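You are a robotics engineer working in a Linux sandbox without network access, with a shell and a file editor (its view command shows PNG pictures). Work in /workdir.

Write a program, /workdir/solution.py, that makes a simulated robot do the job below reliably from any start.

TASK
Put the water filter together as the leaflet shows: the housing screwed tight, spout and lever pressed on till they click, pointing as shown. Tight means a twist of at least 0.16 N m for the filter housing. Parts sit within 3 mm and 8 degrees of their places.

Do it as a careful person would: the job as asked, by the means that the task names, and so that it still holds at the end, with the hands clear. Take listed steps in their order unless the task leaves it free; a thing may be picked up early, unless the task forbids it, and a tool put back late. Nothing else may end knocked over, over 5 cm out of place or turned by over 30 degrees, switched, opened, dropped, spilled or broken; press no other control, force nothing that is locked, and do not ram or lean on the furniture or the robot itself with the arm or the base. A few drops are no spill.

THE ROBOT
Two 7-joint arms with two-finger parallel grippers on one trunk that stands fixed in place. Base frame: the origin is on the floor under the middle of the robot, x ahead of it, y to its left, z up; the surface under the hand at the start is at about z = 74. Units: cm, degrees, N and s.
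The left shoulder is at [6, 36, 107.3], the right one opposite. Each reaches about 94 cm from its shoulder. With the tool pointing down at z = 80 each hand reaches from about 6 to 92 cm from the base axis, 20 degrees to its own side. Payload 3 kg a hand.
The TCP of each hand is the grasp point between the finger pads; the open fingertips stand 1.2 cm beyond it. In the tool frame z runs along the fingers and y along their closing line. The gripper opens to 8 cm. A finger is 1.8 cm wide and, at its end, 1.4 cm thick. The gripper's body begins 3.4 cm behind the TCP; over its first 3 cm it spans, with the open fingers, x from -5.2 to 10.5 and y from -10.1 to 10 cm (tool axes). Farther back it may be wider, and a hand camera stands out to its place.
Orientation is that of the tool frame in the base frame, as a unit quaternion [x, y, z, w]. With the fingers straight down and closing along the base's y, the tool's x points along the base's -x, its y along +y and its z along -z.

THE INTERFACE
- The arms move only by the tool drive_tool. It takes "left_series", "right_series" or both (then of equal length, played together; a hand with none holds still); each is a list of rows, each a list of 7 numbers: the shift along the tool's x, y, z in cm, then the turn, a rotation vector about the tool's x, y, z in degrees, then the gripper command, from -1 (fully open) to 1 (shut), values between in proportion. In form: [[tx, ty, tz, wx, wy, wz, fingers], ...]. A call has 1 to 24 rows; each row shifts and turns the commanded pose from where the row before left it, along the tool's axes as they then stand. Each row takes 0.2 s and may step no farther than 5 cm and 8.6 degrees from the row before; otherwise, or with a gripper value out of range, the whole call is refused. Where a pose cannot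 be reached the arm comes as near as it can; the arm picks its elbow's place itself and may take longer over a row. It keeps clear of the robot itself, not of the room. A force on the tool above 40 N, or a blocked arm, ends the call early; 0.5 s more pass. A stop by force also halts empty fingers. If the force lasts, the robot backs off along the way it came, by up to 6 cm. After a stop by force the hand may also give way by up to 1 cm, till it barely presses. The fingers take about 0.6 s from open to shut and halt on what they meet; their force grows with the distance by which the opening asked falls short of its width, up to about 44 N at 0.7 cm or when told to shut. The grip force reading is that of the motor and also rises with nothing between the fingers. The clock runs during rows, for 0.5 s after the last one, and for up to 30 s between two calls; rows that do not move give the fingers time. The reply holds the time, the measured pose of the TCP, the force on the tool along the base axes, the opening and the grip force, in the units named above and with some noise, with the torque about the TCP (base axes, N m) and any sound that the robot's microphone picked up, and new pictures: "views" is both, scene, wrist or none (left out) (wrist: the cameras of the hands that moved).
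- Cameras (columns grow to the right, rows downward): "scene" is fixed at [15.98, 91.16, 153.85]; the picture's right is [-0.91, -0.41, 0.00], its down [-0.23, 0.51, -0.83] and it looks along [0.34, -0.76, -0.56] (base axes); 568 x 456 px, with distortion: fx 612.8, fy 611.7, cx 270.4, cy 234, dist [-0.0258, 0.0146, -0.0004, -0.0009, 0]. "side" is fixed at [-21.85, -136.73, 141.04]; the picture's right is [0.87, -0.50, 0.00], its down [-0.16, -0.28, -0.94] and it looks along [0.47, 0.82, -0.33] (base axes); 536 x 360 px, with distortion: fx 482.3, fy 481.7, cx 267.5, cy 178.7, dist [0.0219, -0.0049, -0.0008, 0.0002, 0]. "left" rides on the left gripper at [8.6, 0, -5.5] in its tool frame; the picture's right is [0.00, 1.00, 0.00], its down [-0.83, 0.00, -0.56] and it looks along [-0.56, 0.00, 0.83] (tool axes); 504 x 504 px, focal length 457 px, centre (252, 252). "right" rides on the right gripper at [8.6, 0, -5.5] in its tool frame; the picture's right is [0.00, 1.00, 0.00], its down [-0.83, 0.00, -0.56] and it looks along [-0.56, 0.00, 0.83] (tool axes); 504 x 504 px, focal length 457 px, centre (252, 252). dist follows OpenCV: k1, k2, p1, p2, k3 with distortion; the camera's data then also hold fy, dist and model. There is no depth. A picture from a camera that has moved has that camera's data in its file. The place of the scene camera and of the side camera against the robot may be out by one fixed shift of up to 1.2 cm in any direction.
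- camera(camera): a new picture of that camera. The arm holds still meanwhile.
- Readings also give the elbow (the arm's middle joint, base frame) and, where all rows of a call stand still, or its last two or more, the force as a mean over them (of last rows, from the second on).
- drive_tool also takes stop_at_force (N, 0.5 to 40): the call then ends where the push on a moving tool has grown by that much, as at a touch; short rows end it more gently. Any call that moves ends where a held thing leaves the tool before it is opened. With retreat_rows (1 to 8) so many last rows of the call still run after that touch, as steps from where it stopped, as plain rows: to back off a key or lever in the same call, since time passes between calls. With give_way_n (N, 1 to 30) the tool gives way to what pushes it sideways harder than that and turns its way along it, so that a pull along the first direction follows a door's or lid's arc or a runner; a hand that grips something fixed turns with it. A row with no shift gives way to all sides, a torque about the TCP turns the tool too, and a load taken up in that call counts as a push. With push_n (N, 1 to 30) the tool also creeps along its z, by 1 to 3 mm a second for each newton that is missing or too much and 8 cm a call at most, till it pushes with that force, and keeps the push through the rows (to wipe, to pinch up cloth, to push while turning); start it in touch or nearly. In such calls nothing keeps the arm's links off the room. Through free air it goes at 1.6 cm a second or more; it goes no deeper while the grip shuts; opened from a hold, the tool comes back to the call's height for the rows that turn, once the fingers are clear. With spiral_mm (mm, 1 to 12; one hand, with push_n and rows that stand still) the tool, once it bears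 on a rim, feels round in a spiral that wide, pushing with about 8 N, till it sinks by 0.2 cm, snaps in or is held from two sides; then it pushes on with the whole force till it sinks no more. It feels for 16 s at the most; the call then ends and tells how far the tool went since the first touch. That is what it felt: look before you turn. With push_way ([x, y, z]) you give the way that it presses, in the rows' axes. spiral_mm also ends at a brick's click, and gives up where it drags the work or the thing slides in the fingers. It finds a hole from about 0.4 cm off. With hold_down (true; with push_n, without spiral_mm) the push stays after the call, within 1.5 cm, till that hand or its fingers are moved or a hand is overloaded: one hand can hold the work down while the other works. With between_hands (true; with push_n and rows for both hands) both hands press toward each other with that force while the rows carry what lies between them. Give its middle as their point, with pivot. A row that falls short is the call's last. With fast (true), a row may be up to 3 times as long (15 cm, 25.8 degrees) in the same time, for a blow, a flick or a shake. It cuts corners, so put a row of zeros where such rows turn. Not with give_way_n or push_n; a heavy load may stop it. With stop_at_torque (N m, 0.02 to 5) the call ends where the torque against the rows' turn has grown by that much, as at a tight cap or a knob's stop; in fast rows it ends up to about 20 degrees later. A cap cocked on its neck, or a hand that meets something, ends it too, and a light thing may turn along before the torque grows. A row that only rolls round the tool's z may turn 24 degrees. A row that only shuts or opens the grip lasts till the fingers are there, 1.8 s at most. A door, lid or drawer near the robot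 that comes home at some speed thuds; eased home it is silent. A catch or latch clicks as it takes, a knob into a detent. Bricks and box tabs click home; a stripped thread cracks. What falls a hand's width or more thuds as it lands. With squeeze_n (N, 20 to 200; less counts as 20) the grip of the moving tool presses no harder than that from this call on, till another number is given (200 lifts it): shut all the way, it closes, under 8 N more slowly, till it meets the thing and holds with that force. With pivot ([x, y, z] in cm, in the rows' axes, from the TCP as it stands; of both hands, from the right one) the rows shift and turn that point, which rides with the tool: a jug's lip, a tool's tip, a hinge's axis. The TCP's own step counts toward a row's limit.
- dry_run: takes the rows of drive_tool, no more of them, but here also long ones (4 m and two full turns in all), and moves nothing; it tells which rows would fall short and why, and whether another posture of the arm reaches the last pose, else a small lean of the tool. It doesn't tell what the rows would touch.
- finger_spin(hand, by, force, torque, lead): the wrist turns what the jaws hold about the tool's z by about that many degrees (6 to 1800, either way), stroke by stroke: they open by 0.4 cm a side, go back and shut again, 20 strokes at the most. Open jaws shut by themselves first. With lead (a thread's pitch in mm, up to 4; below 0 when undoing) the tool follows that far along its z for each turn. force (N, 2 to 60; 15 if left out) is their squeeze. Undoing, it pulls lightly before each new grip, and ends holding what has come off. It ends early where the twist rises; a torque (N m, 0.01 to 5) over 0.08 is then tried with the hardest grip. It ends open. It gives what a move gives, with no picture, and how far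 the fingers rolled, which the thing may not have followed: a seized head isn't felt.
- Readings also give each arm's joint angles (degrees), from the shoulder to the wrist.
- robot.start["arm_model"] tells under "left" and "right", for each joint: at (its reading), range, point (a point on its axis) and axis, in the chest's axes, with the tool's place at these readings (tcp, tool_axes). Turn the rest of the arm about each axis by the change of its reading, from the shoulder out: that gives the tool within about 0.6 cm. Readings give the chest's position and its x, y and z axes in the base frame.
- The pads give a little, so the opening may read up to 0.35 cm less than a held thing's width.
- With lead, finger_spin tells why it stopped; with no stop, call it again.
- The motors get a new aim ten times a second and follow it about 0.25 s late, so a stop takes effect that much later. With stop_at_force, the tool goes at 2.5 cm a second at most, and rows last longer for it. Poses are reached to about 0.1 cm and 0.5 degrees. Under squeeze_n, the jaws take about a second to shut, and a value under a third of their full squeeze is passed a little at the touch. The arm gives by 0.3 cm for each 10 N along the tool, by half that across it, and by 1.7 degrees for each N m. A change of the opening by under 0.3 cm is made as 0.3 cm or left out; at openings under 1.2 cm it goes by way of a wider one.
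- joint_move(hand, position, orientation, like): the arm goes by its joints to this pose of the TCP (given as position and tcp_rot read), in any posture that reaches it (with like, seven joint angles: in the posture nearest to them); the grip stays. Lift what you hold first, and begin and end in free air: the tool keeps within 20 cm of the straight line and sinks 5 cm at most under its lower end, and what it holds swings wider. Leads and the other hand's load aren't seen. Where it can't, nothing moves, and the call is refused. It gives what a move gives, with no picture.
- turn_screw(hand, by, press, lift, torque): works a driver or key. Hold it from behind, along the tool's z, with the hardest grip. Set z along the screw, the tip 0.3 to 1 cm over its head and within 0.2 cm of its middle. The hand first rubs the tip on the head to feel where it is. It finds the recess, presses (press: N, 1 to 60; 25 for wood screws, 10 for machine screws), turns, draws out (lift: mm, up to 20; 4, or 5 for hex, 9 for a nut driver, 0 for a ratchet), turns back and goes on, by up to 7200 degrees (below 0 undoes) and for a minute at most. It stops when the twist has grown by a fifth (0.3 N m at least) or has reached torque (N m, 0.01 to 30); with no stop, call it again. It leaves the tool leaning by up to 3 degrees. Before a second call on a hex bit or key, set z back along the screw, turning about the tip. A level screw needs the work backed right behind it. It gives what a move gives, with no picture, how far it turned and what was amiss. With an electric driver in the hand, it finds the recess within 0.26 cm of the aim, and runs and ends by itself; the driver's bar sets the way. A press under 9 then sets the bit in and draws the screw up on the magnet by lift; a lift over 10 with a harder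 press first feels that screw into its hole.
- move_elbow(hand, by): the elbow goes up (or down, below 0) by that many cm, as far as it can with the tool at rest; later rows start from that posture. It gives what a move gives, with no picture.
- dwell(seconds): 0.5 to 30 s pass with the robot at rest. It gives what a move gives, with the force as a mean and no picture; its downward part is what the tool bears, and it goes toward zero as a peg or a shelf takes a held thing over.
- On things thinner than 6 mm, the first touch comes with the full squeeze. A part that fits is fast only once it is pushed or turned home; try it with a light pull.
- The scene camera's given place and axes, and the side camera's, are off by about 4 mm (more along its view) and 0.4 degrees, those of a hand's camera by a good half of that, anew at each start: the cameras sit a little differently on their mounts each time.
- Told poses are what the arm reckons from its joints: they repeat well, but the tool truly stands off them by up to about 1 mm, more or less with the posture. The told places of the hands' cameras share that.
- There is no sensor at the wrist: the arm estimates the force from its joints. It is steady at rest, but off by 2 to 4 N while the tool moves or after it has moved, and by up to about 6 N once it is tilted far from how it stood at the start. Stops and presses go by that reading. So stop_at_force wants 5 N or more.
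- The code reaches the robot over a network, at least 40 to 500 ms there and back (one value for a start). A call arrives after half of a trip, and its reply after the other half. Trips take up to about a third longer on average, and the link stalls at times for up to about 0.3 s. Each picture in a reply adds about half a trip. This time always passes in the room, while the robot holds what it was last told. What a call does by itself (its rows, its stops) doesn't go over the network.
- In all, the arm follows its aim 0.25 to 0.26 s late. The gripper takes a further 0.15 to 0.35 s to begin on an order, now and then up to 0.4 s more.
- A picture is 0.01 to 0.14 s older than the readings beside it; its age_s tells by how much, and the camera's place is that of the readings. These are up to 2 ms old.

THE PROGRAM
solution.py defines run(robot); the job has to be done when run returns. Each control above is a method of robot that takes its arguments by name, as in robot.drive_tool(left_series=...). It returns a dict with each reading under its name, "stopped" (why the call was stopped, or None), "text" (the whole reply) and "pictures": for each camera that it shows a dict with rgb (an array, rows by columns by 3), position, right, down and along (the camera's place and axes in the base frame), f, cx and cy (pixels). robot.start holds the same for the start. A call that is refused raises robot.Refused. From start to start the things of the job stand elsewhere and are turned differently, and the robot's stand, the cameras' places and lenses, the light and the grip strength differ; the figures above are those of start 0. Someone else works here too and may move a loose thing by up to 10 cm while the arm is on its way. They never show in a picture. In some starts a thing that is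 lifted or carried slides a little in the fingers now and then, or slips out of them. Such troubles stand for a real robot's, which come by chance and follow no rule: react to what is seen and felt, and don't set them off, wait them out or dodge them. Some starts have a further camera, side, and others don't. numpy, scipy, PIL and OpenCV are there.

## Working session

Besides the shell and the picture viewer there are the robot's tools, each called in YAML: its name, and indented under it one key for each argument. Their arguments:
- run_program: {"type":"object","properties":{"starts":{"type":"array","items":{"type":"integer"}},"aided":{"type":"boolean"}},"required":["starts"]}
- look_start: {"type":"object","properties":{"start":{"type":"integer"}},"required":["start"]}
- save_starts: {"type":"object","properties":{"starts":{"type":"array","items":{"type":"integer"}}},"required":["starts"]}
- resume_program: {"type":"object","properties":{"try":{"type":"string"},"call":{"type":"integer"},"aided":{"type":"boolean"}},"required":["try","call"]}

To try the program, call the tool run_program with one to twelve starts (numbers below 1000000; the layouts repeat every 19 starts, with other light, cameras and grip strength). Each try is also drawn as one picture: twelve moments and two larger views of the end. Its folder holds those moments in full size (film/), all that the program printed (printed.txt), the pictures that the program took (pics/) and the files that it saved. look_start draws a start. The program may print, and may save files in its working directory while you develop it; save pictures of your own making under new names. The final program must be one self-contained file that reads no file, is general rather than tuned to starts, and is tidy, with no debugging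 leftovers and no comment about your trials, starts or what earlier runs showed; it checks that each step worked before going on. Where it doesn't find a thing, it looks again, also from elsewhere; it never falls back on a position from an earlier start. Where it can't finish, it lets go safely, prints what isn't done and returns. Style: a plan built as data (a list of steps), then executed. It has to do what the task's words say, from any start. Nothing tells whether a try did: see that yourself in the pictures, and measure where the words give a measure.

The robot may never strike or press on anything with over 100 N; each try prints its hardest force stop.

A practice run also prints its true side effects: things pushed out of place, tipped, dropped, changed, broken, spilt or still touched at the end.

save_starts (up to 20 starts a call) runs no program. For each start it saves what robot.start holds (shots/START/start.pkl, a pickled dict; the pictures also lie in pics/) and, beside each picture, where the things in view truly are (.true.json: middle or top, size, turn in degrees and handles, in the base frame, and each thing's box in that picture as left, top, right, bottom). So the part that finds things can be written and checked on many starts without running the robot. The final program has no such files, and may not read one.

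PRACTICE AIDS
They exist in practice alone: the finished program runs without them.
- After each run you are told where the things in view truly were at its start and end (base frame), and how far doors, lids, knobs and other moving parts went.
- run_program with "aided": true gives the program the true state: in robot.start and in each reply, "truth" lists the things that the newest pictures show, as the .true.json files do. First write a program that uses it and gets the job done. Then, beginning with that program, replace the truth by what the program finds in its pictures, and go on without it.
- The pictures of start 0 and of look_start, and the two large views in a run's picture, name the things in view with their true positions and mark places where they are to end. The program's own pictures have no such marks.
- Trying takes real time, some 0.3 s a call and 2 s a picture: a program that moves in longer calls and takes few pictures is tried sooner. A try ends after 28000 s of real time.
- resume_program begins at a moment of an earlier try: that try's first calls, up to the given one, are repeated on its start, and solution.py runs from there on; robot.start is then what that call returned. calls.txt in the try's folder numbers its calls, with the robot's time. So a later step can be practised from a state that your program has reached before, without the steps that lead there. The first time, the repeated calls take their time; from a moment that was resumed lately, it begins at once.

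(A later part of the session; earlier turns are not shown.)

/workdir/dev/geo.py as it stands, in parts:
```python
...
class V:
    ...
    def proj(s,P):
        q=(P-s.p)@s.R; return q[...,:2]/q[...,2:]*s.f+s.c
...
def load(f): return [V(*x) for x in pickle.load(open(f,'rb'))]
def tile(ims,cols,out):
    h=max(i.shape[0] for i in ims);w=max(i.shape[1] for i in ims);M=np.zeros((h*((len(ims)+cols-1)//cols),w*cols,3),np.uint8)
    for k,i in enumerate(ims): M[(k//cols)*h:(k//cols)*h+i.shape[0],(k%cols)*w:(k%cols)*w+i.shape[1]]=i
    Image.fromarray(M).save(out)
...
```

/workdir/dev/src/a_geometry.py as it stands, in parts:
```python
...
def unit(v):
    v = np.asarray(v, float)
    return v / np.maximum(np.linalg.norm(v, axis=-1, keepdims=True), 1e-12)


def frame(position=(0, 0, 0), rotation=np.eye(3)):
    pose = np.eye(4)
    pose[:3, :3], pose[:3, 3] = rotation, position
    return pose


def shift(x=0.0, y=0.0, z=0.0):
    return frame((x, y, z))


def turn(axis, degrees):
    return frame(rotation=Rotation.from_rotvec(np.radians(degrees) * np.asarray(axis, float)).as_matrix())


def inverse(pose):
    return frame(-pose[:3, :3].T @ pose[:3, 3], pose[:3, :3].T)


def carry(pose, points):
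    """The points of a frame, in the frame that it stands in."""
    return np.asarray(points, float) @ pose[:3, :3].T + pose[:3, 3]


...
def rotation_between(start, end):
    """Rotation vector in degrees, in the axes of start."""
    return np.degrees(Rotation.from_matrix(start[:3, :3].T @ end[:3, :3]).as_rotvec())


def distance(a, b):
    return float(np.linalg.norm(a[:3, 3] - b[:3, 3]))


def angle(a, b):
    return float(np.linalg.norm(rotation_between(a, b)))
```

run_program:
  starts: [0]

```text
start 0: the program ran to its end; ended at 38 s after 29 calls; force stops 0; side effects: none; picture: runs/006_start0/film.png
truly, at the start (base frame, cm): water filter base middle [65.0, -3.1, 76.9], turned -177.0 degrees; rubber seal middle [57.9, -19.3, 74.6], turned 9.0 degrees; carbon cartridge middle [52.9, 12.5, 77.6], turned 59.0 degrees; pleated sleeve middle [53.6, 21.9, 78.2], turned 71.0 degrees; cartridge stopper middle [40.0, -17.3, 75.3], turned -10.0 degrees; filter housing middle [69.0, -21.6, 77.6], turned 28.0 degrees; filter spout middle [50.9, -25.1, 81.1], turned -60.0 degrees; filter lever middle [48.4, -2.5, 74.9], turned -171.0 degrees; divider middle [46.5, -47.9, 77.0], turned -180.0 degrees; spout stand middle [48.6, -21.0, 75.3], turned -60.0 degrees; upper tier middle [62.5, -45.0, 75.6], turned -180.0 degrees; divider middle [46.5, -52.1, 77.0], turned -180.0 degrees; divider rack middle [46.5, -50.0, 75.1], turned -90.0 degrees; sesame brittle packet middle [53.5, 36.8, 75.3], turned -2.0 degrees; inner lid middle [62.5, -54.5, 74.9], turned -180.0 degrees; leaflet middle [88.7, -6.1, 87.3], turned -97.0 degrees
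truly, at the end (base frame, cm): water filter base middle [65.0, -3.1, 76.9], turned -177.0 degrees; rubber seal middle [57.9, -19.3, 74.6], turned 9.0 degrees; carbon cartridge middle [52.9, 12.5, 77.6], turned 59.0 degrees; pleated sleeve middle [53.6, 21.9, 78.2], turned 71.0 degrees; cartridge stopper middle [40.0, -17.3, 75.3], turned -10.0 degrees; filter housing middle [69.0, -21.6, 77.6], turned 28.0 degrees; filter spout middle [50.9, -25.1, 81.1], turned -60.0 degrees; filter lever middle [48.4, -2.5, 74.9], turned -171.0 degrees; divider middle [46.5, -47.9, 77.0], turned -180.0 degrees; spout stand middle [48.6, -21.0, 75.3], turned -60.0 degrees; upper tier middle [62.5, -45.0, 75.6], turned -180.0 degrees; divider middle [46.5, -52.1, 77.0], turned -180.0 degrees; divider rack middle [46.5, -50.0, 75.1], turned -90.0 degrees; inner lid middle [62.5, -54.5, 74.9], turned -180.0 degrees; leaflet middle [88.7, -6.1, 87.3], turned -97.0 degrees; rice tier middle [59.5, -70.0, 76.1], turned -90.0 degrees
truly, parts that move: teal mailer right inner wall turns from 90 (shut) to 0 (open) degrees: 0 at the start, 0 to 0 on the way, 0 at the end
7, -0.15] [20.4, -1.3, 9.9, 131.5, 0.7, 49.3, -10.5] None
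go 22.5 err [ 0.05 -0.   -0.01] [-0.04 -0.33 -0.27] [0.6, -1.4, -0.9] [-0.08, 0.13, -0.01] [19.3, -1.3, 11.0, 131.5, 0.3, 49.3, 60.3] None
go 23.9 err [ 0.02 -0.1  -0.05] [ 0.04 -0.18  0.09] [-0.5, -1.2, -0.2] [0.2, 0.02, -0.15] [18.1, -25.1, 7.1, 155.7, 4.3, 48.6, 51.6] None
go 25.2 err [ 0.03 -0.08  0.02] [-0.27  0.09  0.2 ] [0.4, -0.7, 0.3] [0.07, -0.07, -0.08] [18.6, -1.1, 11.8, 131.1, 0.5, 49.8, 59.9] None
joint 29.4 err [-0.02 -0.01 -0.01] [ 0.1   0.06 -0.  ] [0.3, -1.0, -1.6] [0.06, 0.17, -0.25] [36.2, 11.4, 0.2, 107.0, -0.1, 61.8, -83.6] None
go 30.2 err [-0.03 -0.01 -0.02] [ 0.1   0.06 -0.  ] [-0.2, -1.2, -1.2] [0.09, 0.04, -0.21] [36.2, 11.3, 0.2, 107.0, -0.1, 61.7, -83.6] None
joint 33.9 err [-0.03 -0.    0.01] [-0.    0.   -0.23] [0.5, -1.0, -0.9] [0.1, -0.07, -0.1] [8.4, 12.9, 30.0, 107.0, -7.3, 62.0, 41.4] None
go 34.7 err [-0.03 -0.01  0.01] [-0.    0.   -0.11] [0.5, -0.9, -0.9] [0.11, -0.07, -0.12] [8.4, 12.9, 30.0, 107.0, -7.3, 62.0, 41.3] None
time_s: 33.9
left_position: [54.97, -0.0, 105.01]
left_tcp_rot: [-0.002, 1.0, 0.0, 0.0]
left_contact_force: [0.5, -1.0, -0.9]
left_wrist_torque: [0.1, -0.07, -0.1]
left_width: 8.01
left_gripper_force: 0.1
left_joint angles: [8.4, 12.9, 30.0, 107.0, -7.3, 62.0, 41.4]
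left_elbow: [19.31, 29.91, 136.49]
right_position: [50.78, -33.1, 99.15]
right_tcp_rot: [0.0, 1.0, 0.0, 0.0]
right_contact_force: [0.5, -0.3, -1.6]
right_wrist_torque: [-0.04, 0.05, -0.06]
right_width: 8.01
right_gripper_force: 0.0
right_joint angles: [-1.1, -10.6, 4.8, 143.4, 1.2, 47.2, 2.8]
right_elbow: [8.3, -35.38, 139.89]
chest position: [0.01, -0.0, 107.3]
chest axes: [[1.0, 0.0, 0.0], [0.0, 1.0, 0.0], [0.0, 0.0, 1.0]]
{'stopped': None, 'text': 'left hand would fall short: row 1, 2 (row 1: joint 2, 7 at its end (1 is at the shoulder); short by 0.1 cm and 26.0 degrees; no clear posture reaches the last pose from here)', 'left hand would fall short': 'row 1, 2 (row 1: joint 2, 7 at its end (1 is at the shoulder); short by 0.1 cm and 26.0 degrees; no clear posture reaches the last pose from here)', 'pictures': {}}
elbow 35.6 err [-0.04 -0.01  0.01] [-0.    0.   -0.11] [0.6, -1.0, -0.9] [0.12, -0.06, -0.11] [8.4, 12.9, 30.0, 107.0, -7.3, 62.0, 41.3] None
[19.31, 29.91, 136.49]
elbow 37.9 err [0.   0.03 0.03] [-0.   -0.11 -0.11] [-1.0, -0.6, -0.4] [0.09, -0.2, -0.19] [-31.3, 53.4, 90.0, 103.2, -54.3, 82.2, 69.5] None
[31.98, 42.11, 126.1]
['stopped', 'text', 'taken', 'pictures']
```

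```bash
cd /workdir; grep -E "^(go|dwell)" runs/006_start0/printed.txt | cut -c1-175
```

```text
go 1.8 err [ 0.03  0.02 -0.05] [ 0.11  0.03 -0.13] [0.5, -0.1, -0.6] [0.0, 0.2, -0.23] [20.3, -1.2, 10.3, 131.3, 0.3, 49.8, 60.4] None
dwell 3.4 err [ 0.03 -0.02  0.  ] [0.08 0.14 0.09] [0.2, -2.0, -0.5] [0.19, 0.13, -0.2] [20.2, -1.2, 10.3, 131.2, 0.5, 50.0, 60.1] None
dwell 4.9 err [ 0.03 -0.02  0.  ] [0.08 0.14 0.09] [0.2, -2.1, -0.6] [0.21, 0.12, -0.18] [20.2, -1.2, 10.3, 131.2, 0.5, 50.0, 60.1] None
go 5.7 err [ 0.   -0.02  0.  ] [0.08 0.14 0.09] [0.4, -2.1, -0.5] [0.2, 0.15, -0.2] [20.2, -1.2, 10.3, 131.2, 0.5, 50.0, 60.1] None
go 6.5 err [-0.03 -0.02  0.  ] [0.08 0.14 0.09] [0.2, -2.0, -0.3] [0.18, 0.13, -0.2] [20.2, -1.2, 10.3, 131.2, 0.5, 50.0, 60.1] None
go 7.3 err [ 0.06 -0.08  0.  ] [0.08 0.14 0.09] [-0.2, -1.3, -0.5] [0.07, -0.04, -0.16] [20.2, -1.0, 10.3, 130.9, 0.4, 50.0, 60.1] None
go 8.1 err [ 0.02 -0.08  0.  ] [0.08 0.14 0.09] [-0.3, -1.3, -0.4] [0.07, -0.05, -0.16] [20.2, -1.0, 10.3, 130.9, 0.4, 50.0, 60.1] None
go 8.8 err [ 0.02 -0.13  0.  ] [0.08 0.14 0.09] [-0.2, -1.3, -0.4] [0.07, -0.04, -0.15] [20.2, -1.0, 10.3, 130.9, 0.4, 50.0, 60.1] None
go 9.6 err [ 0.07 -0.02 -0.01] [0.08 0.14 0.09] [0.3, -0.3, -0.5] [-0.05, -0.06, -0.14] [20.1, -1.0, 10.2, 131.0, 0.4, 50.0, 59.9] None
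go 10.4 err [ 0.07 -0.08 -0.02] [0.08 0.14 0.09] [0.2, -0.3, -0.4] [-0.05, -0.05, -0.15] [20.1, -1.0, 10.2, 131.0, 0.4, 50.0, 60.0] None
go 11.2 err [ 0.07 -0.08 -0.01] [-0.12  0.14  0.09] [0.2, -0.3, -0.6] [-0.06, -0.06, -0.15] [20.1, -1.0, 10.2, 131.0, 0.4, 50.0, 60.0] None
go 12.0 err [ 0.07 -0.08 -0.01] [-0.32  0.14  0.09] [0.1, -0.3, -0.6] [-0.06, -0.07, -0.15] [20.1, -1.0, 10.2, 131.0, 0.4, 50.0, 60.0] None
go 12.8 err [ 0.06 -0.06 -0.01] [-0.05  0.15  0.09] [-0.6, -0.7, -0.1] [-0.03, -0.15, -0.17] [20.1, -1.2, 10.2, 131.3, 0.9, 49.4, 59.6] None
go 13.8 err [ 0.08 -0.06  0.04] [-0.05  0.15  0.09] [-1.5, -0.7, -0.6] [-0.06, -0.15, -0.17] [20.1, 3.6, 10.2, 133.8, -0.3, 42.2, 60.3] None
go 14.7 err [ 0.05 -0.03  0.01] [-0.05  0.15  0.09] [0.1, -0.7, -2.4] [-0.12, 0.15, -0.08] [19.9, -1.3, 10.3, 131.4, 0.9, 49.5, 59.5] None
go 17.3 err [-0.02 -0.02 -0.02] [-0.05  0.15  0.09] [0.3, -1.4, -0.2] [-0.06, 0.08, -0.01] [19.9, 3.5, 10.4, 134.1, -0.3, 42.1, 60.4] None
go 19.9 err [ 0.03 -0.05  0.03] [-0.05  0.15  0.09] [0.7, -1.3, -1.2] [0.03, 0.13, -0.04] [19.8, -1.3, 10.4, 131.4, 0.9, 49.5, 59.6] None
go 21.2 err [ 0.05 -0.04  0.  ] [ 0.07 -0.02  0.24] [-0.4, -0.9, -1.2] [0.05, -0.07, -0.15] [20.4, -1.3, 9.9, 131.5, 0.7, 49.3, -10.5] None
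go 22.5 err [ 0.05 -0.   -0.01] [-0.04 -0.33 -0.27] [0.6, -1.4, -0.9] [-0.08, 0.13, -0.01] [19.3, -1.3, 11.0, 131.5, 0.3, 49.3, 60.3] None
go 23.9 err [ 0.02 -0.1  -0.05] [ 0.04 -0.18  0.09] [-0.5, -1.2, -0.2] [0.2, 0.02, -0.15] [18.1, -25.1, 7.1, 155.7, 4.3, 48.6, 51.6] None
go 25.2 err [ 0.03 -0.08  0.02] [-0.27  0.09  0.2 ] [0.4, -0.7, 0.3] [0.07, -0.07, -0.08] [18.6, -1.1, 11.8, 131.1, 0.5, 49.8, 59.9] None
go 30.2 err [-0.03 -0.01 -0.02] [ 0.1   0.06 -0.  ] [-0.2, -1.2, -1.2] [0.09, 0.04, -0.21] [36.2, 11.3, 0.2, 107.0, -0.1, 61.7, -83.6] None
go 34.7 err [-0.03 -0.01  0.01] [-0.    0.   -0.11] [0.5, -0.9, -0.9] [0.11, -0.07, -0.12] [8.4, 12.9, 30.0, 107.0, -7.3, 62.0, 41.3] None
```

```bash
cd /workdir/dev; cat > t1.py <<'E'
np.set_printoptions(precision=3,suppress=True,linewidth=170)
def run(robot):
    h='left'
    def P(o): return frame(o[h+'_position'],Rotation.from_quat(o[h+'_tcp_rot']).as_matrix())
    cmd=P(robot.start)
    a=np.radians(34.2);M=frame([8.56,0,-5.43],np.array([[0,1,0],[-np.cos(a),0,-np.sin(a)],[-np.sin(a),0,np.cos(a)]]).T)
    ref=[]
    def go(t,n,pic=True):
        nonlocal cmd
        rv=rotation_between(cmd,t);rows=[]
        for i in range(n):
            Ri=cmd[:3,:3]@Rotation.from_rotvec(np.radians(rv)*i/n).as_matrix()
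            rows.append([*map(float,Ri.T@(t[:3,3]-cmd[:3,3])/n),*map(float,rv/n),-1])
        cmd=t; o=robot.drive_tool(left_series=rows+[[0,0,0,0,0,0,-1]],views='wrist' if pic else 'none')
        if not pic: return
        m=P(o);p=o['pictures'][h];c=frame(p['position'],np.array([p['right'],p['down'],p['along']]).T)@inverse(M)
        g=cv2.cvtColor(p['rgb'],cv2.COLOR_RGB2GRAY).astype(np.float32)
        if not ref: ref.append(g)
        _,w=cv2.findTransformECC(ref[0][180:330,170:330],g[180:330,170:330],np.eye(2,3,dtype=np.float32),cv2.MOTION_TRANSLATION)
        print('cmd',cmd[:3,3],'read',m[:3,3]-cmd[:3,3],rotation_between(cmd,m).round(2),'cam',c[:3,3]-cmd[:3,3],rotation_between(cmd,c).round(2),'img',(-w[::-1,2]*15/457*[1/.83,1]))
    D=turn(Y,180)
    go(shift(60,-3,95)@D,8,False);go(shift(60,-3,84)@D,4)
    for k in range(5): go(shift(.03,0,0)@cmd,1)
    for k in range(5): go(shift(0,.03,0)@cmd,1)
    for k in range(6):
        go(shift(0,0,1)@cmd,1,False); go(shift(-.03*(k%2),-.03,-1)@cmd,2)
    for k in range(4):
        go(shift(5*(k%2*2-1),5,3)@cmd,2,False); go(shift(-5*(k%2*2-1),-5,-3)@cmd,2)
E
cat src/a_geometry.py t1.py > ../solution.py
```

```text
(no output)
```

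run_program:
  starts: [0]

```text
start 0: the program ran to its end; ended at 39 s after 32 calls; force stops 0; side effects: none; picture: runs/007_start0/film.png
truly, at the start (base frame, cm): water filter base middle [65.0, -3.1, 76.9], turned -177.0 degrees; rubber seal middle [57.9, -19.3, 74.6], turned 9.0 degrees; carbon cartridge middle [52.9, 12.5, 77.6], turned 59.0 degrees; pleated sleeve middle [53.6, 21.9, 78.2], turned 71.0 degrees; cartridge stopper middle [40.0, -17.3, 75.3], turned -10.0 degrees; filter housing middle [69.0, -21.6, 77.6], turned 28.0 degrees; filter spout middle [50.9, -25.1, 81.1], turned -60.0 degrees; filter lever middle [48.4, -2.5, 74.9], turned -171.0 degrees; divider middle [46.5, -47.9, 77.0], turned -180.0 degrees; spout stand middle [48.6, -21.0, 75.3], turned -60.0 degrees; upper tier middle [62.5, -45.0, 75.6], turned -180.0 degrees; divider middle [46.5, -52.1, 77.0], turned -180.0 degrees; divider rack middle [46.5, -50.0, 75.1], turned -90.0 degrees; sesame brittle packet middle [53.5, 36.8, 75.3], turned -2.0 degrees; inner lid middle [62.5, -54.5, 74.9], turned -180.0 degrees; leaflet middle [88.7, -6.1, 87.3], turned -97.0 degrees
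truly, at the end (base frame, cm): water filter base middle [65.0, -3.1, 76.9], turned -177.0 degrees; rubber seal middle [57.9, -19.3, 74.6], turned 9.0 degrees; carbon cartridge middle [52.9, 12.5, 77.6], turned 59.0 degrees; pleated sleeve middle [53.6, 21.9, 78.2], turned 71.0 degrees; cartridge stopper middle [40.0, -17.3, 75.3], turned -10.0 degrees; filter housing middle [69.0, -21.6, 77.6], turned 28.0 degrees; filter spout middle [50.9, -25.1, 81.1], turned -60.0 degrees; filter lever middle [48.4, -2.5, 74.9], turned -171.0 degrees; spout stand middle [48.6, -21.0, 75.3], turned -60.0 degrees; divider middle [46.5, -47.9, 77.0], turned -180.0 degrees; leaflet middle [88.7, -6.1, 87.3], turned -97.0 degrees; upper tier middle [62.5, -45.0, 75.6], turned -180.0 degrees; divider middle [46.5, -52.1, 77.0], turned -180.0 degrees; divider rack middle [46.5, -50.0, 75.1], turned -90.0 degrees; inner lid middle [62.5, -54.5, 74.9], turned -180.0 degrees; sesame brittle packet middle [53.5, 36.8, 75.3], turned -2.0 degrees
0.01] img [-0. -0.]
cmd [60.03 -3.   84.  ] read [-0.02  0.02  0.04] [0. 0. 0.] cam [0.051 0.04  0.03 ] [ 0.02 -0.   -0.01] img [0.033 0.001]
cmd [60.06 -3.   84.  ] read [ 0.11 -0.04  0.03] [0. 0. 0.] cam [ 0.137 -0.034  0.016] [ 0.01  0.03 -0.04] img [ 0.168 -0.048]
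cmd [60.09 -3.   84.  ] read [ 0.08 -0.04  0.04] [0. 0. 0.] cam [ 0.099 -0.035  0.028] [ 0.01  0.01 -0.04] img [ 0.175 -0.047]
cmd [60.12 -3.   84.  ] read [ 0.05 -0.04  0.03] [0. 0. 0.] cam [ 0.068 -0.035  0.028] [ 0.01  0.02 -0.04] img [ 0.172 -0.047]
cmd [60.15 -3.   84.  ] read [ 0.02 -0.04  0.04] [0. 0. 0.] cam [ 0.038 -0.035  0.028] [ 0.01  0.02 -0.04] img [ 0.173 -0.047]
cmd [60.15 -2.97 84.  ] read [ 0.02 -0.07  0.03] [0. 0. 0.] cam [ 0.038 -0.065  0.028] [ 0.01  0.01 -0.04] img [ 0.173 -0.047]
cmd [60.15 -2.94 84.  ] read [0.05 0.04 0.02] [0. 0. 0.] cam [0.099 0.064 0.019] [ 0.03  0.   -0.05] img [0.228 0.101]
cmd [60.15 -2.91 84.  ] read [0.05 0.   0.01] [0. 0. 0.] cam [0.089 0.024 0.019] [ 0.03  0.   -0.05] img [0.222 0.095]
cmd [60.15 -2.88 84.  ] read [ 0.05 -0.02  0.01] [0. 0. 0.] cam [ 0.089 -0.006  0.019] [ 0.03  0.   -0.05] img [0.225 0.097]
cmd [60.15 -2.85 84.  ] read [ 0.05 -0.05  0.01] [0. 0. 0.] cam [ 0.089 -0.036  0.019] [ 0.03  0.   -0.05] img [0.225 0.097]
cmd [60.15 -2.88 84.  ] read [ 0.05 -0.03 -0.02] [0. 0. 0.] cam [ 0.089 -0.007 -0.021] [ 0.02  0.   -0.04] img [0.185 0.089]
cmd [60.12 -2.91 84.  ] read [ 0.08 -0.03  0.02] [0. 0. 0.] cam [0.109 0.014 0.019] [ 0.03  0.   -0.04] img [0.212 0.083]
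cmd [60.12 -2.94 84.  ] read [ 0.05  0.05 -0.02] [0. 0. 0.] cam [ 0.099  0.053 -0.031] [ 0.02  0.   -0.04] img [0.15  0.089]
cmd [60.09 -2.97 84.  ] read [-0.02  0.02  0.03] [0. 0. 0.] cam [0.018 0.064 0.039] [ 0.02  0.01 -0.04] img [0.073 0.058]
cmd [60.09 -3.   84.  ] read [ 0.    0.04 -0.02] [0. 0. 0.] cam [0.048 0.074 0.009] [ 0.02  0.01 -0.04] img [0.087 0.03 ]
cmd [60.06 -3.03 84.  ] read [ 0.02  0.03 -0.01] [0. 0. 0.] cam [0.069 0.073 0.009] [ 0.02  0.   -0.03] img [0.081 0.004]
cmd [60.06 -3.03 84.  ] read [0.13 0.08 0.01] [0. 0. 0.] cam [0.179 0.121 0.029] [ 0.05  0.   -0.04] img [0.205 0.062]
cmd [60.06 -3.03 84.  ] read [ 0.01 -0.01 -0.01] [0. 0. 0.] cam [0.08  0.024 0.01 ] [ 0.02 -0.   -0.04] img [ 0.063 -0.048]
cmd [60.06 -3.03 84.  ] read [-0.01 -0.03 -0.03] [0. 0. 0.] cam [ 0.067  0.013 -0.025] [ 0.03  0.03 -0.03] img [ 0.025 -0.062]
cmd [60.06 -3.03 84.  ] read [-0.04  0.   -0.04] [0. 0. 0.] cam [ 0.03   0.025 -0.021] [ 0.03  0.01 -0.05] img [-0.011 -0.047]
```

```bash
cd /workdir; head -12 runs/007_start0/printed.txt
```

```text
cmd [60. -3. 84.] read [0.   0.02 0.01] [0. 0. 0.] cam [0.07  0.037 0.009] [0.01 0.01 0.01] img [-0. -0.]
cmd [60.03 -3.   84.  ] read [-0.02  0.02  0.04] [0. 0. 0.] cam [0.051 0.04  0.03 ] [ 0.02 -0.   -0.01] img [0.033 0.001]
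cmd [60.06 -3.   84.  ] read [ 0.11 -0.04  0.03] [0. 0. 0.] cam [ 0.137 -0.034  0.016] [ 0.01  0.03 -0.04] img [ 0.168 -0.048]
cmd [60.09 -3.   84.  ] read [ 0.08 -0.04  0.04] [0. 0. 0.] cam [ 0.099 -0.035  0.028] [ 0.01  0.01 -0.04] img [ 0.175 -0.047]
cmd [60.12 -3.   84.  ] read [ 0.05 -0.04  0.03] [0. 0. 0.] cam [ 0.068 -0.035  0.028] [ 0.01  0.02 -0.04] img [ 0.172 -0.047]
cmd [60.15 -3.   84.  ] read [ 0.02 -0.04  0.04] [0. 0. 0.] cam [ 0.038 -0.035  0.028] [ 0.01  0.02 -0.04] img [ 0.173 -0.047]
cmd [60.15 -2.97 84.  ] read [ 0.02 -0.07  0.03] [0. 0. 0.] cam [ 0.038 -0.065  0.028] [ 0.01  0.01 -0.04] img [ 0.173 -0.047]
cmd [60.15 -2.94 84.  ] read [0.05 0.04 0.02] [0. 0. 0.] cam [0.099 0.064 0.019] [ 0.03  0.   -0.05] img [0.228 0.101]
cmd [60.15 -2.91 84.  ] read [0.05 0.   0.01] [0. 0. 0.] cam [0.089 0.024 0.019] [ 0.03  0.   -0.05] img [0.222 0.095]
cmd [60.15 -2.88 84.  ] read [ 0.05 -0.02  0.01] [0. 0. 0.] cam [ 0.089 -0.006  0.019] [ 0.03  0.   -0.05] img [0.225 0.097]
cmd [60.15 -2.85 84.  ] read [ 0.05 -0.05  0.01] [0. 0. 0.] cam [ 0.089 -0.036  0.019] [ 0.03  0.   -0.05] img [0.225 0.097]
cmd [60.15 -2.88 84.  ] read [ 0.05 -0.03 -0.02] [0. 0. 0.] cam [ 0.089 -0.007 -0.021] [ 0.02  0.   -0.04] img [0.185 0.089]
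```

```bash
cd /workdir/dev; python3 - <<'E'
from geo import *
vs={v.name:v for v in load('../runs/005_start1/log.pkl')}
def z(im,k): return (255*(cv2.resize(im,None,fx=k,fy=k,interpolation=cv2.INTER_CUBIC)/255.)**.6).astype(np.uint8)
tile([z(vs['half'].rgb[360:,60:444],2.2),z(vs['shut'].rgb[360:,60:444],2.2),z(vs['fing90'].rgb[::-1,::-1][220:360,130:290],3),z(vs['hand-90'].rgb[::-1,::-1][280:350,160:340],4.6)],2,'m1.png')
E
```

```text
(no output)
```

View /workdir/dev/m1.png

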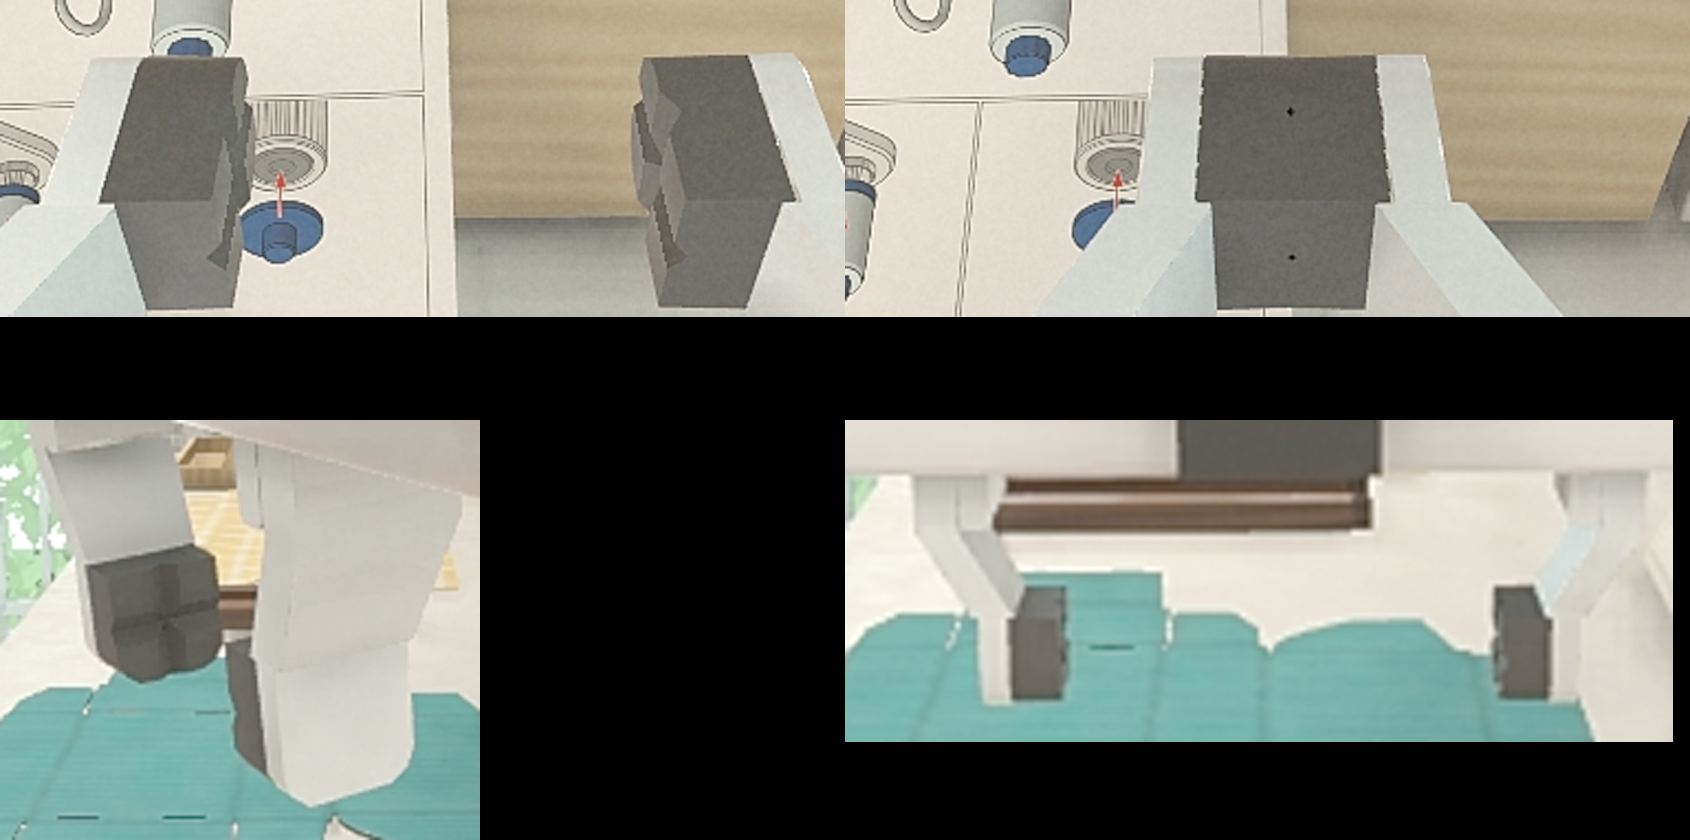

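```bash
cd /workdir/dev; cat > src/b_solids.py <<'E'


# ---------------------------------------------------------------- solids

class Tube:
    """A cylinder along the z of the frame `at`, hollow if it has a bore."""

    def __init__(self, radius, low, high, bore=0.0, at=np.eye(4)):
        self.radius, self.low, self.high, self.bore, self.at = radius, low, high, bore, at

    def gap(self, points):
        p = (points - self.at[:3, 3]) @ self.at[:3, :3]
        r = np.hypot(p[..., 0], p[..., 1])
        side = np.maximum(r - self.radius, self.bore - r) if self.bore else r - self.radius
        end = np.maximum(self.low - p[..., 2], p[..., 2] - self.high)
        return np.hypot(np.maximum(side, 0), np.maximum(end, 0)) + np.minimum(np.maximum(side, end), 0)

    def skin(self, spacing):
        rings = [(self.radius, z) for z in spread(self.low, self.high, spacing)]
        rings += [(r, z) for r in spread(self.bore, self.radius, spacing)[:-1] for z in (self.low, self.high)]
        return carry(self.at, np.vstack([circle(r, z, int(6.3 * r / spacing) + 3) for r, z in rings]))

    def hull(self):
        return carry(self.at, np.vstack([circle(self.radius, z, 20) for z in (self.low, self.high)]))


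class Box:
    """A box in the frame `at`; its edges along z are rounded by `corner`."""

    def __init__(self, low, high, corner=0.0, at=np.eye(4)):
        self.half = (np.array(high, float) - low) / 2
        self.corner, self.at = corner, at @ frame(self.half + low)

    def gap(self, points):
        p = np.abs((points - self.at[:3, 3]) @ self.at[:3, :3]) - self.half
        x, y, end = p[..., 0] + self.corner, p[..., 1] + self.corner, p[..., 2]
        side = np.hypot(np.maximum(x, 0), np.maximum(y, 0)) + np.minimum(np.maximum(x, y), 0) - self.corner
        return np.hypot(np.maximum(side, 0), np.maximum(end, 0)) + np.minimum(np.maximum(side, end), 0)

    def skin(self, spacing):
        grid = np.stack(np.meshgrid(*[spread(-h, h, spacing) for h in self.half]), -1).reshape(-1, 3)
        grid = carry(self.at, grid)
        return grid[np.abs(self.gap(grid)) < 0.3 * spacing * (self.corner > 0) + 1e-6]

    def hull(self):
        return carry(self.at, np.vstack([rounded_outline(*self.half[:2], self.corner, z)
                                         for z in (-self.half[2], self.half[2])]))


def spread(low, high, spacing):
    return np.linspace(low, high, int(np.ceil(abs(high - low) / spacing)) + 1)


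def circle(radius, z, count):
    a = (np.arange(count) + 0.5) * 2 * np.pi / count
    return np.column_stack([radius * np.cos(a), radius * np.sin(a), np.full(count, float(z))])


def rounded_outline(half_x, half_y, corner, z):
    return np.array([[sx * (half_x - corner) + corner * np.cos(a), sy * (half_y - corner) + corner * np.sin(a), z]
                     for k, (sx, sy) in enumerate([(1, 1), (-1, 1), (-1, -1), (1, -1)])
                     for a in np.radians(90 * k + np.arange(0, 91, 15))])


def rod(start, end, radius):
    way = np.subtract(end, start)
    rotation = Rotation.align_vectors([way], [Z])[0].as_matrix()
    return Tube(radius, 0, np.linalg.norm(way), at=frame(start, rotation))


def gap_to(solids, points):
    return np.min([solid.gap(points) for solid in solids], axis=0)


def skin_of(solids, spacing):
    return np.vstack([solid.skin(spacing) for solid in solids])


def hull_of(solids):
    return np.vstack([solid.hull() for solid in solids])


def finger_solids(opening):
    half = opening / 2
    pad, root = ((-0.9, half, -0.7), (0.9, half + 1.4, 1.2)), ((-1.05, half + 0.8, -3.5), (1.05, half + 2.6, -0.7))
    return [Box(*corners, at=turn(Z, side)) for corners in (pad, root) for side in (0, 180)]


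HAND_BODY = [
    Box((-2.1, -10.4, -7.0), (2.1, 10.4, -3.4)),
    Box((-3.0, -10.6, -12.5), (3.0, 10.6, -7.0), corner=2.0),
    Box((-5.4, -1.9, -8.4), (-2.0, 1.9, -4.2)),
    Box((-1.5, -1.6, -2.9), (1.5, 1.6, 0.2), at=shift(8.6, 0, -5.5) @ turn(Y, -34.2)),
    rod((9.5, 0, -7.2), (2.5, 0, -10.5), 0.9),
    Tube(4.8, -27.0, -10.0),
    Tube(9.5, -15.5, -10.8),
]
E
cat > src/c_chain.py <<'E'


# ---------------------------------------------------------------- arm kinematics

class Chain:
    """The joints of one arm. All methods take a batch of postures or poses."""

    EASY = np.array([0.0, 10.0, 8.0, 110.0, 0.0, 60.0, -45.0])
    PULL = np.array([0.0, 0.0, 1.0, 0.0, 0.3, 0.0, 0.0])

    def __init__(self, model, chest):
        self.at = np.array(model["at"], float)
        self.low, self.high = np.array(model["range"], float).T
        self.points = carry(chest, model["point"])
        self.axes = unit(np.array(model["axis"]) @ chest[:3, :3].T)
        self.tool = chest @ frame(model["tcp"], np.array(model["tool_axes"]).T)
        self.shoulder = self.points[0]

    def forward(self, joints):
        """Tool poses, and a point and the direction of each joint's axis."""
        moved = np.tile(np.eye(4), (len(joints), 1, 1))
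        points, axes = [], []
        for k, change in enumerate(np.radians(joints - self.at).T):
            points.append(moved[:, :3, :3] @ self.points[k] + moved[:, :3, 3])
            axes.append(moved[:, :3, :3] @ self.axes[k])
            cross = np.cross(np.eye(3), self.axes[k])
            step = np.tile(np.eye(4), (len(joints), 1, 1))
            step[:, :3, :3] += np.multiply.outer(np.sin(change), cross)
            step[:, :3, :3] += np.multiply.outer(1 - np.cos(change), cross @ cross)
            step[:, :3, 3] = self.points[k] - step[:, :3, :3] @ self.points[k]
            moved = moved @ step
        return moved @ self.tool, np.stack(points, 1), np.stack(axes, 1)

    def solve(self, poses, joints, steps, pull=0.0):
        """Move the postures toward the poses. Gives them, and how many degrees each has to spare."""
        for _ in range(steps):
            tool, points, axes = self.forward(joints)
            twist = Rotation.from_matrix(poses[:, :3, :3] @ tool[:, :3, :3].transpose(0, 2, 1)).as_rotvec()
            error = np.hstack([(poses[:, :3, 3] - tool[:, :3, 3]) / 30, twist])
            rate = np.concatenate([np.cross(axes, tool[:, None, :3, 3] - points) / 30, axes], 2).transpose(0, 2, 1)
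            wish = np.radians(pull * self.PULL * (self.EASY - joints))[..., None]
            damped = rate @ rate.transpose(0, 2, 1) + 2e-3 * np.eye(6)
            change = wish + rate.transpose(0, 2, 1) @ np.linalg.solve(damped, error[..., None] - rate @ wish)
            change = np.degrees(change[..., 0])
            change /= np.maximum(np.abs(change).max(1, keepdims=True) / 25, 1)
            joints = np.clip(joints + change, self.low, self.high)
        spare = np.minimum(joints - self.low, self.high - joints)
        spare[:, 3] = np.minimum(joints[:, 3] - 32, 2 * (self.high[3] - joints[:, 3]))
        return joints, np.where(np.linalg.norm(error, axis=1) < 0.02, spare.min(1), -90.0)

    def postures(self, poses):
        """The elbow-up posture for each pose, and its degrees to spare."""
        poses = np.asarray(poses)
        joints = np.tile(self.EASY, (len(poses), 1))
        reach = poses[:, :3, 3] - 20 * poses[:, :3, 2] - self.shoulder
        joints[:, 0] = np.degrees(np.arctan2(reach[:, 1], reach[:, 0])) * np.sign(self.axes[0][2])
        tool, _, axes = self.forward(joints)
        left_over = Rotation.from_matrix(poses[:, :3, :3] @ tool[:, :3, :3].transpose(0, 2, 1)).as_quat()
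        roll = 2 * np.degrees(np.arctan2((left_over[:, :3] * axes[:, 6]).sum(1), left_over[:, 3]))
        joints[:, 6] = np.clip(joints[:, 6] + wrap(roll), self.low[6], self.high[6])
        joints, _ = self.solve(poses, joints, 14, pull=0.4)
        return self.solve(poses, joints, 3)

    def follow(self, path, joints):
        """The postures along a path from the given one, and the least degrees to spare at each."""
        postures, spares, joints = [], [], np.array([joints], float)
        for pose in path:
            joints, spare = self.solve(pose[None], joints, 3)
            postures.append(joints[0])
            spares.append(spare[0])
        return np.array(postures), np.array(spares)

    def balls(self, joints):
        """Centres of balls that cover the forearm and the wrist, in each posture."""
        _, points, axes = self.forward(joints)
        elbow, wrist = points[:, 3], points[:, 5]
        along = [wrist + (elbow - wrist) * part for part in (0.0, 0.2, 0.4, 0.6, 0.8, 1.0)]
        return np.stack(along + [wrist + side * axes[:, 5] for side in (-5.0, 5.0)], 1)
E
cat >> src/a_geometry.py <<'E'


def wrap(degrees):
    return (degrees + 180) % 360 - 180


def heading(pose):
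    return float(np.degrees(np.arctan2(pose[1, 0], pose[0, 0])))


def lean(pose):
    """Degrees between the z of the pose and straight up."""
    return float(np.degrees(np.arccos(np.clip(pose[2, 2], -1, 1))))


def between(start, end, spin=0.0, stride=4.0, swing=7.5):
    """Poses on the straight way from start to end, `spin` degrees of the turn being about the vertical."""
    rest = rotation_between(start, turn(Z, -spin) @ end)
    count = int(max(np.ceil(distance(start, end) / stride), np.ceil((abs(spin) + np.linalg.norm(rest)) / swing), 1))
    return [frame(start[:3, 3] + (end[:3, 3] - start[:3, 3]) * part,
                  (turn(Z, spin * part) @ start @ turn(rest, part))[:3, :3])
            for part in np.arange(1, count + 1) / count]


def spin_between(start, end):
    """The part of the turn from start to end that is about the vertical, in degrees."""
    q = Rotation.from_matrix(end[:3, :3] @ start[:3, :3].T).as_quat()
    return float(wrap(2 * np.degrees(np.arctan2(q[2], q[3]))))


DOWN = turn(Y, 180)
E
cat > t2.py <<'E'
exec(open('src/a_geometry.py').read()+open('src/b_solids.py').read()+open('src/c_chain.py').read())
import pickle,time
np.set_printoptions(precision=1,suppress=True,linewidth=170)
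d=pickle.load(open('../shots/1/start.pkl','rb'))
ch={h:Chain(d['arm_model'][h],frame(d['chest position'],np.array(d['chest axes']).T)) for h in('left','right')}
log=pickle.load(open('../runs/005_start1/log.pkl','rb'))
for n,h,st,p in log[::5]:
    T=frame(st[h+'_position'],Rotation.from_quat(st[h+'_tcp_rot']).as_matrix())
    F=ch[h].forward(np.array([st[h+'_joint angles']]))[0][0]
    q,s=ch[h].postures([T]);print(n,h,round(distance(F,T),2),round(angle(F,T),2),st[h+'_joint angles'],q[0],s)
t=time.time()
for h in ch:
  for p in[(33,-30,83),(70,3,80),(72,15,80),(55,0,110)]:
    q,s=ch[h].postures([shift(*p)@turn(Z,a)@DOWN for a in range(-180,180,20)]);print(h,p,s.round())
print(time.time()-t)
import sys; sys.path.insert(0,'.')
import geo
vs={v.name:v for v in geo.load('../runs/005_start1/log.pkl')}
ims=[]
for n in('hand0','hand90','hand-90','hand-45'):
    v=vs[n];T=frame(v.st['left_position'],Rotation.from_quat(v.st['left_tcp_rot']).as_matrix());im=cv2.resize(v.rgb,None,fx=2,fy=2,interpolation=cv2.INTER_CUBIC)
    for s in HAND_BODY+finger_solids(8):
        cv2.polylines(im,[cv2.convexHull((v.proj(carry(T,s.hull()))*2+.5).astype(np.int32))],True,(255,0,0),1)
    for c in ch['left'].balls(np.array([v.st['left_joint angles']]))[0]:
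        cv2.circle(im,tuple((v.proj(c)*2).astype(int)),int(7*2*457/np.linalg.norm(c-v.p)),(0,0,255),1)
    ims.append(im[::-1,::-1][:720,150:850])
geo.tile(ims,2,'m1.png')
E
python3 t2.py
```

```text
hand0 right 0.08 0.13 [36.4, -20.7, -21.4, 133.9, 41.2, 59.1, -94.5] [   7.8  -19.     3.8  132.9   49.6   65.4 -100.1] [80.]
fing0 right 0.08 0.19 [46.5, -1.5, -11.2, 128.1, 58.5, 41.2, -96.5] [ 27.5  -1.6   7.6 128.2  59.2  41.4 -96.9] [74.4]
base_40_56 left 0.06 0.19 [29.1, 14.1, 8.8, 125.6, -3.1, 40.5, 80.0] [ 30.4  14.1   7.5 125.5  -2.7  40.6  79.7] [39.3]
base_-120_56 left 0.04 0.03 [3.2, 17.3, 25.3, 122.9, -11.4, 41.9, -83.9] [ 20.9  15.8   7.3 123.1  -3.4  41.3 -89.4] [74.3]
base_-45_75 left 0.05 0.16 [24.2, 27.2, 11.2, 104.5, -9.4, 68.2, -4.7] [ 28.2  26.8   6.8 104.7  -7.4  67.9  -6.2] [72.2]
sleeve_-40_55 left 0.02 0.06 [17.0, -2.2, -10.9, 144.4, 0.3, 36.9, -34.8] [ -1.6  -2.2   7.8 144.5   1.5  36.8 -35.6] [59.1]
stop_0_85 right 0.05 0.09 [7.5, 23.8, 6.0, 113.6, 4.0, 71.2, 11.3] [  5.4  23.8   8.2 113.7   3.2  71.1  12. ] [75.2]
spout_120_56 right 0.07 0.07 [-13.7, -29.5, 25.8, 161.7, 16.9, 46.6, -122.4] [   3.5  -27.3    6.9  162.2    4.1   45.1 -113. ] [23.6]
hous_42_85 right 0.07 0.05 [-58.3, -64.1, 91.9, 113.4, 51.6, 103.4, -31.6] [ 43.4  13.3   8.  118.2   2.8  77.3   7.9] [85.7]
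left (33, -30, 83) [ 53.  53.  53.  53.  53.  53.  53.  53.  53.  48.  28.   8. -90.   0.  20.  40.  53.  53.]
left (70, 3, 80) [ 48.  48.  48.  48.  48.  48.  48.  48.  48.  48.  48.  48.  28.   8. -90.   0.  20.  40.]
left (72, 15, 80) [ 50.  53.  53.  53.  53.  53.  53.  53.  53.  53.  53.  53.  38.  18.   0. -90.  10.  30.]
left (55, 0, 110) [ 66.  70.  70.  70.  70.  70.  70.  70.  70.  70.  62.  42.  22.   2. -90.   6.  26.  46.]
right (33, -30, 83) [-90. -90. -90. -90. -90. -90. -90. -90. -90. -90. -90. -90. -90. -90. -90. -90. -90. -90.]
right (70, 3, 80) [ 40.  40.  23.   3. -90.   5.  25.  40.  40.  40.  40.  40.  40.  40.  40.  40.  40.  40.]
right (72, 15, 80) [-90. -90. -90. -90. -90. -90. -90. -90. -90. -90. -90. -90. -90. -90. -90. -90. -90. -90.]
right (55, 0, 110) [ 66.  46.  26.   6. -90.   2.  22.  42.  62.  70.  70.  70.  70.  70.  70.  70.  70.  70.]
0.07895612716674805
```

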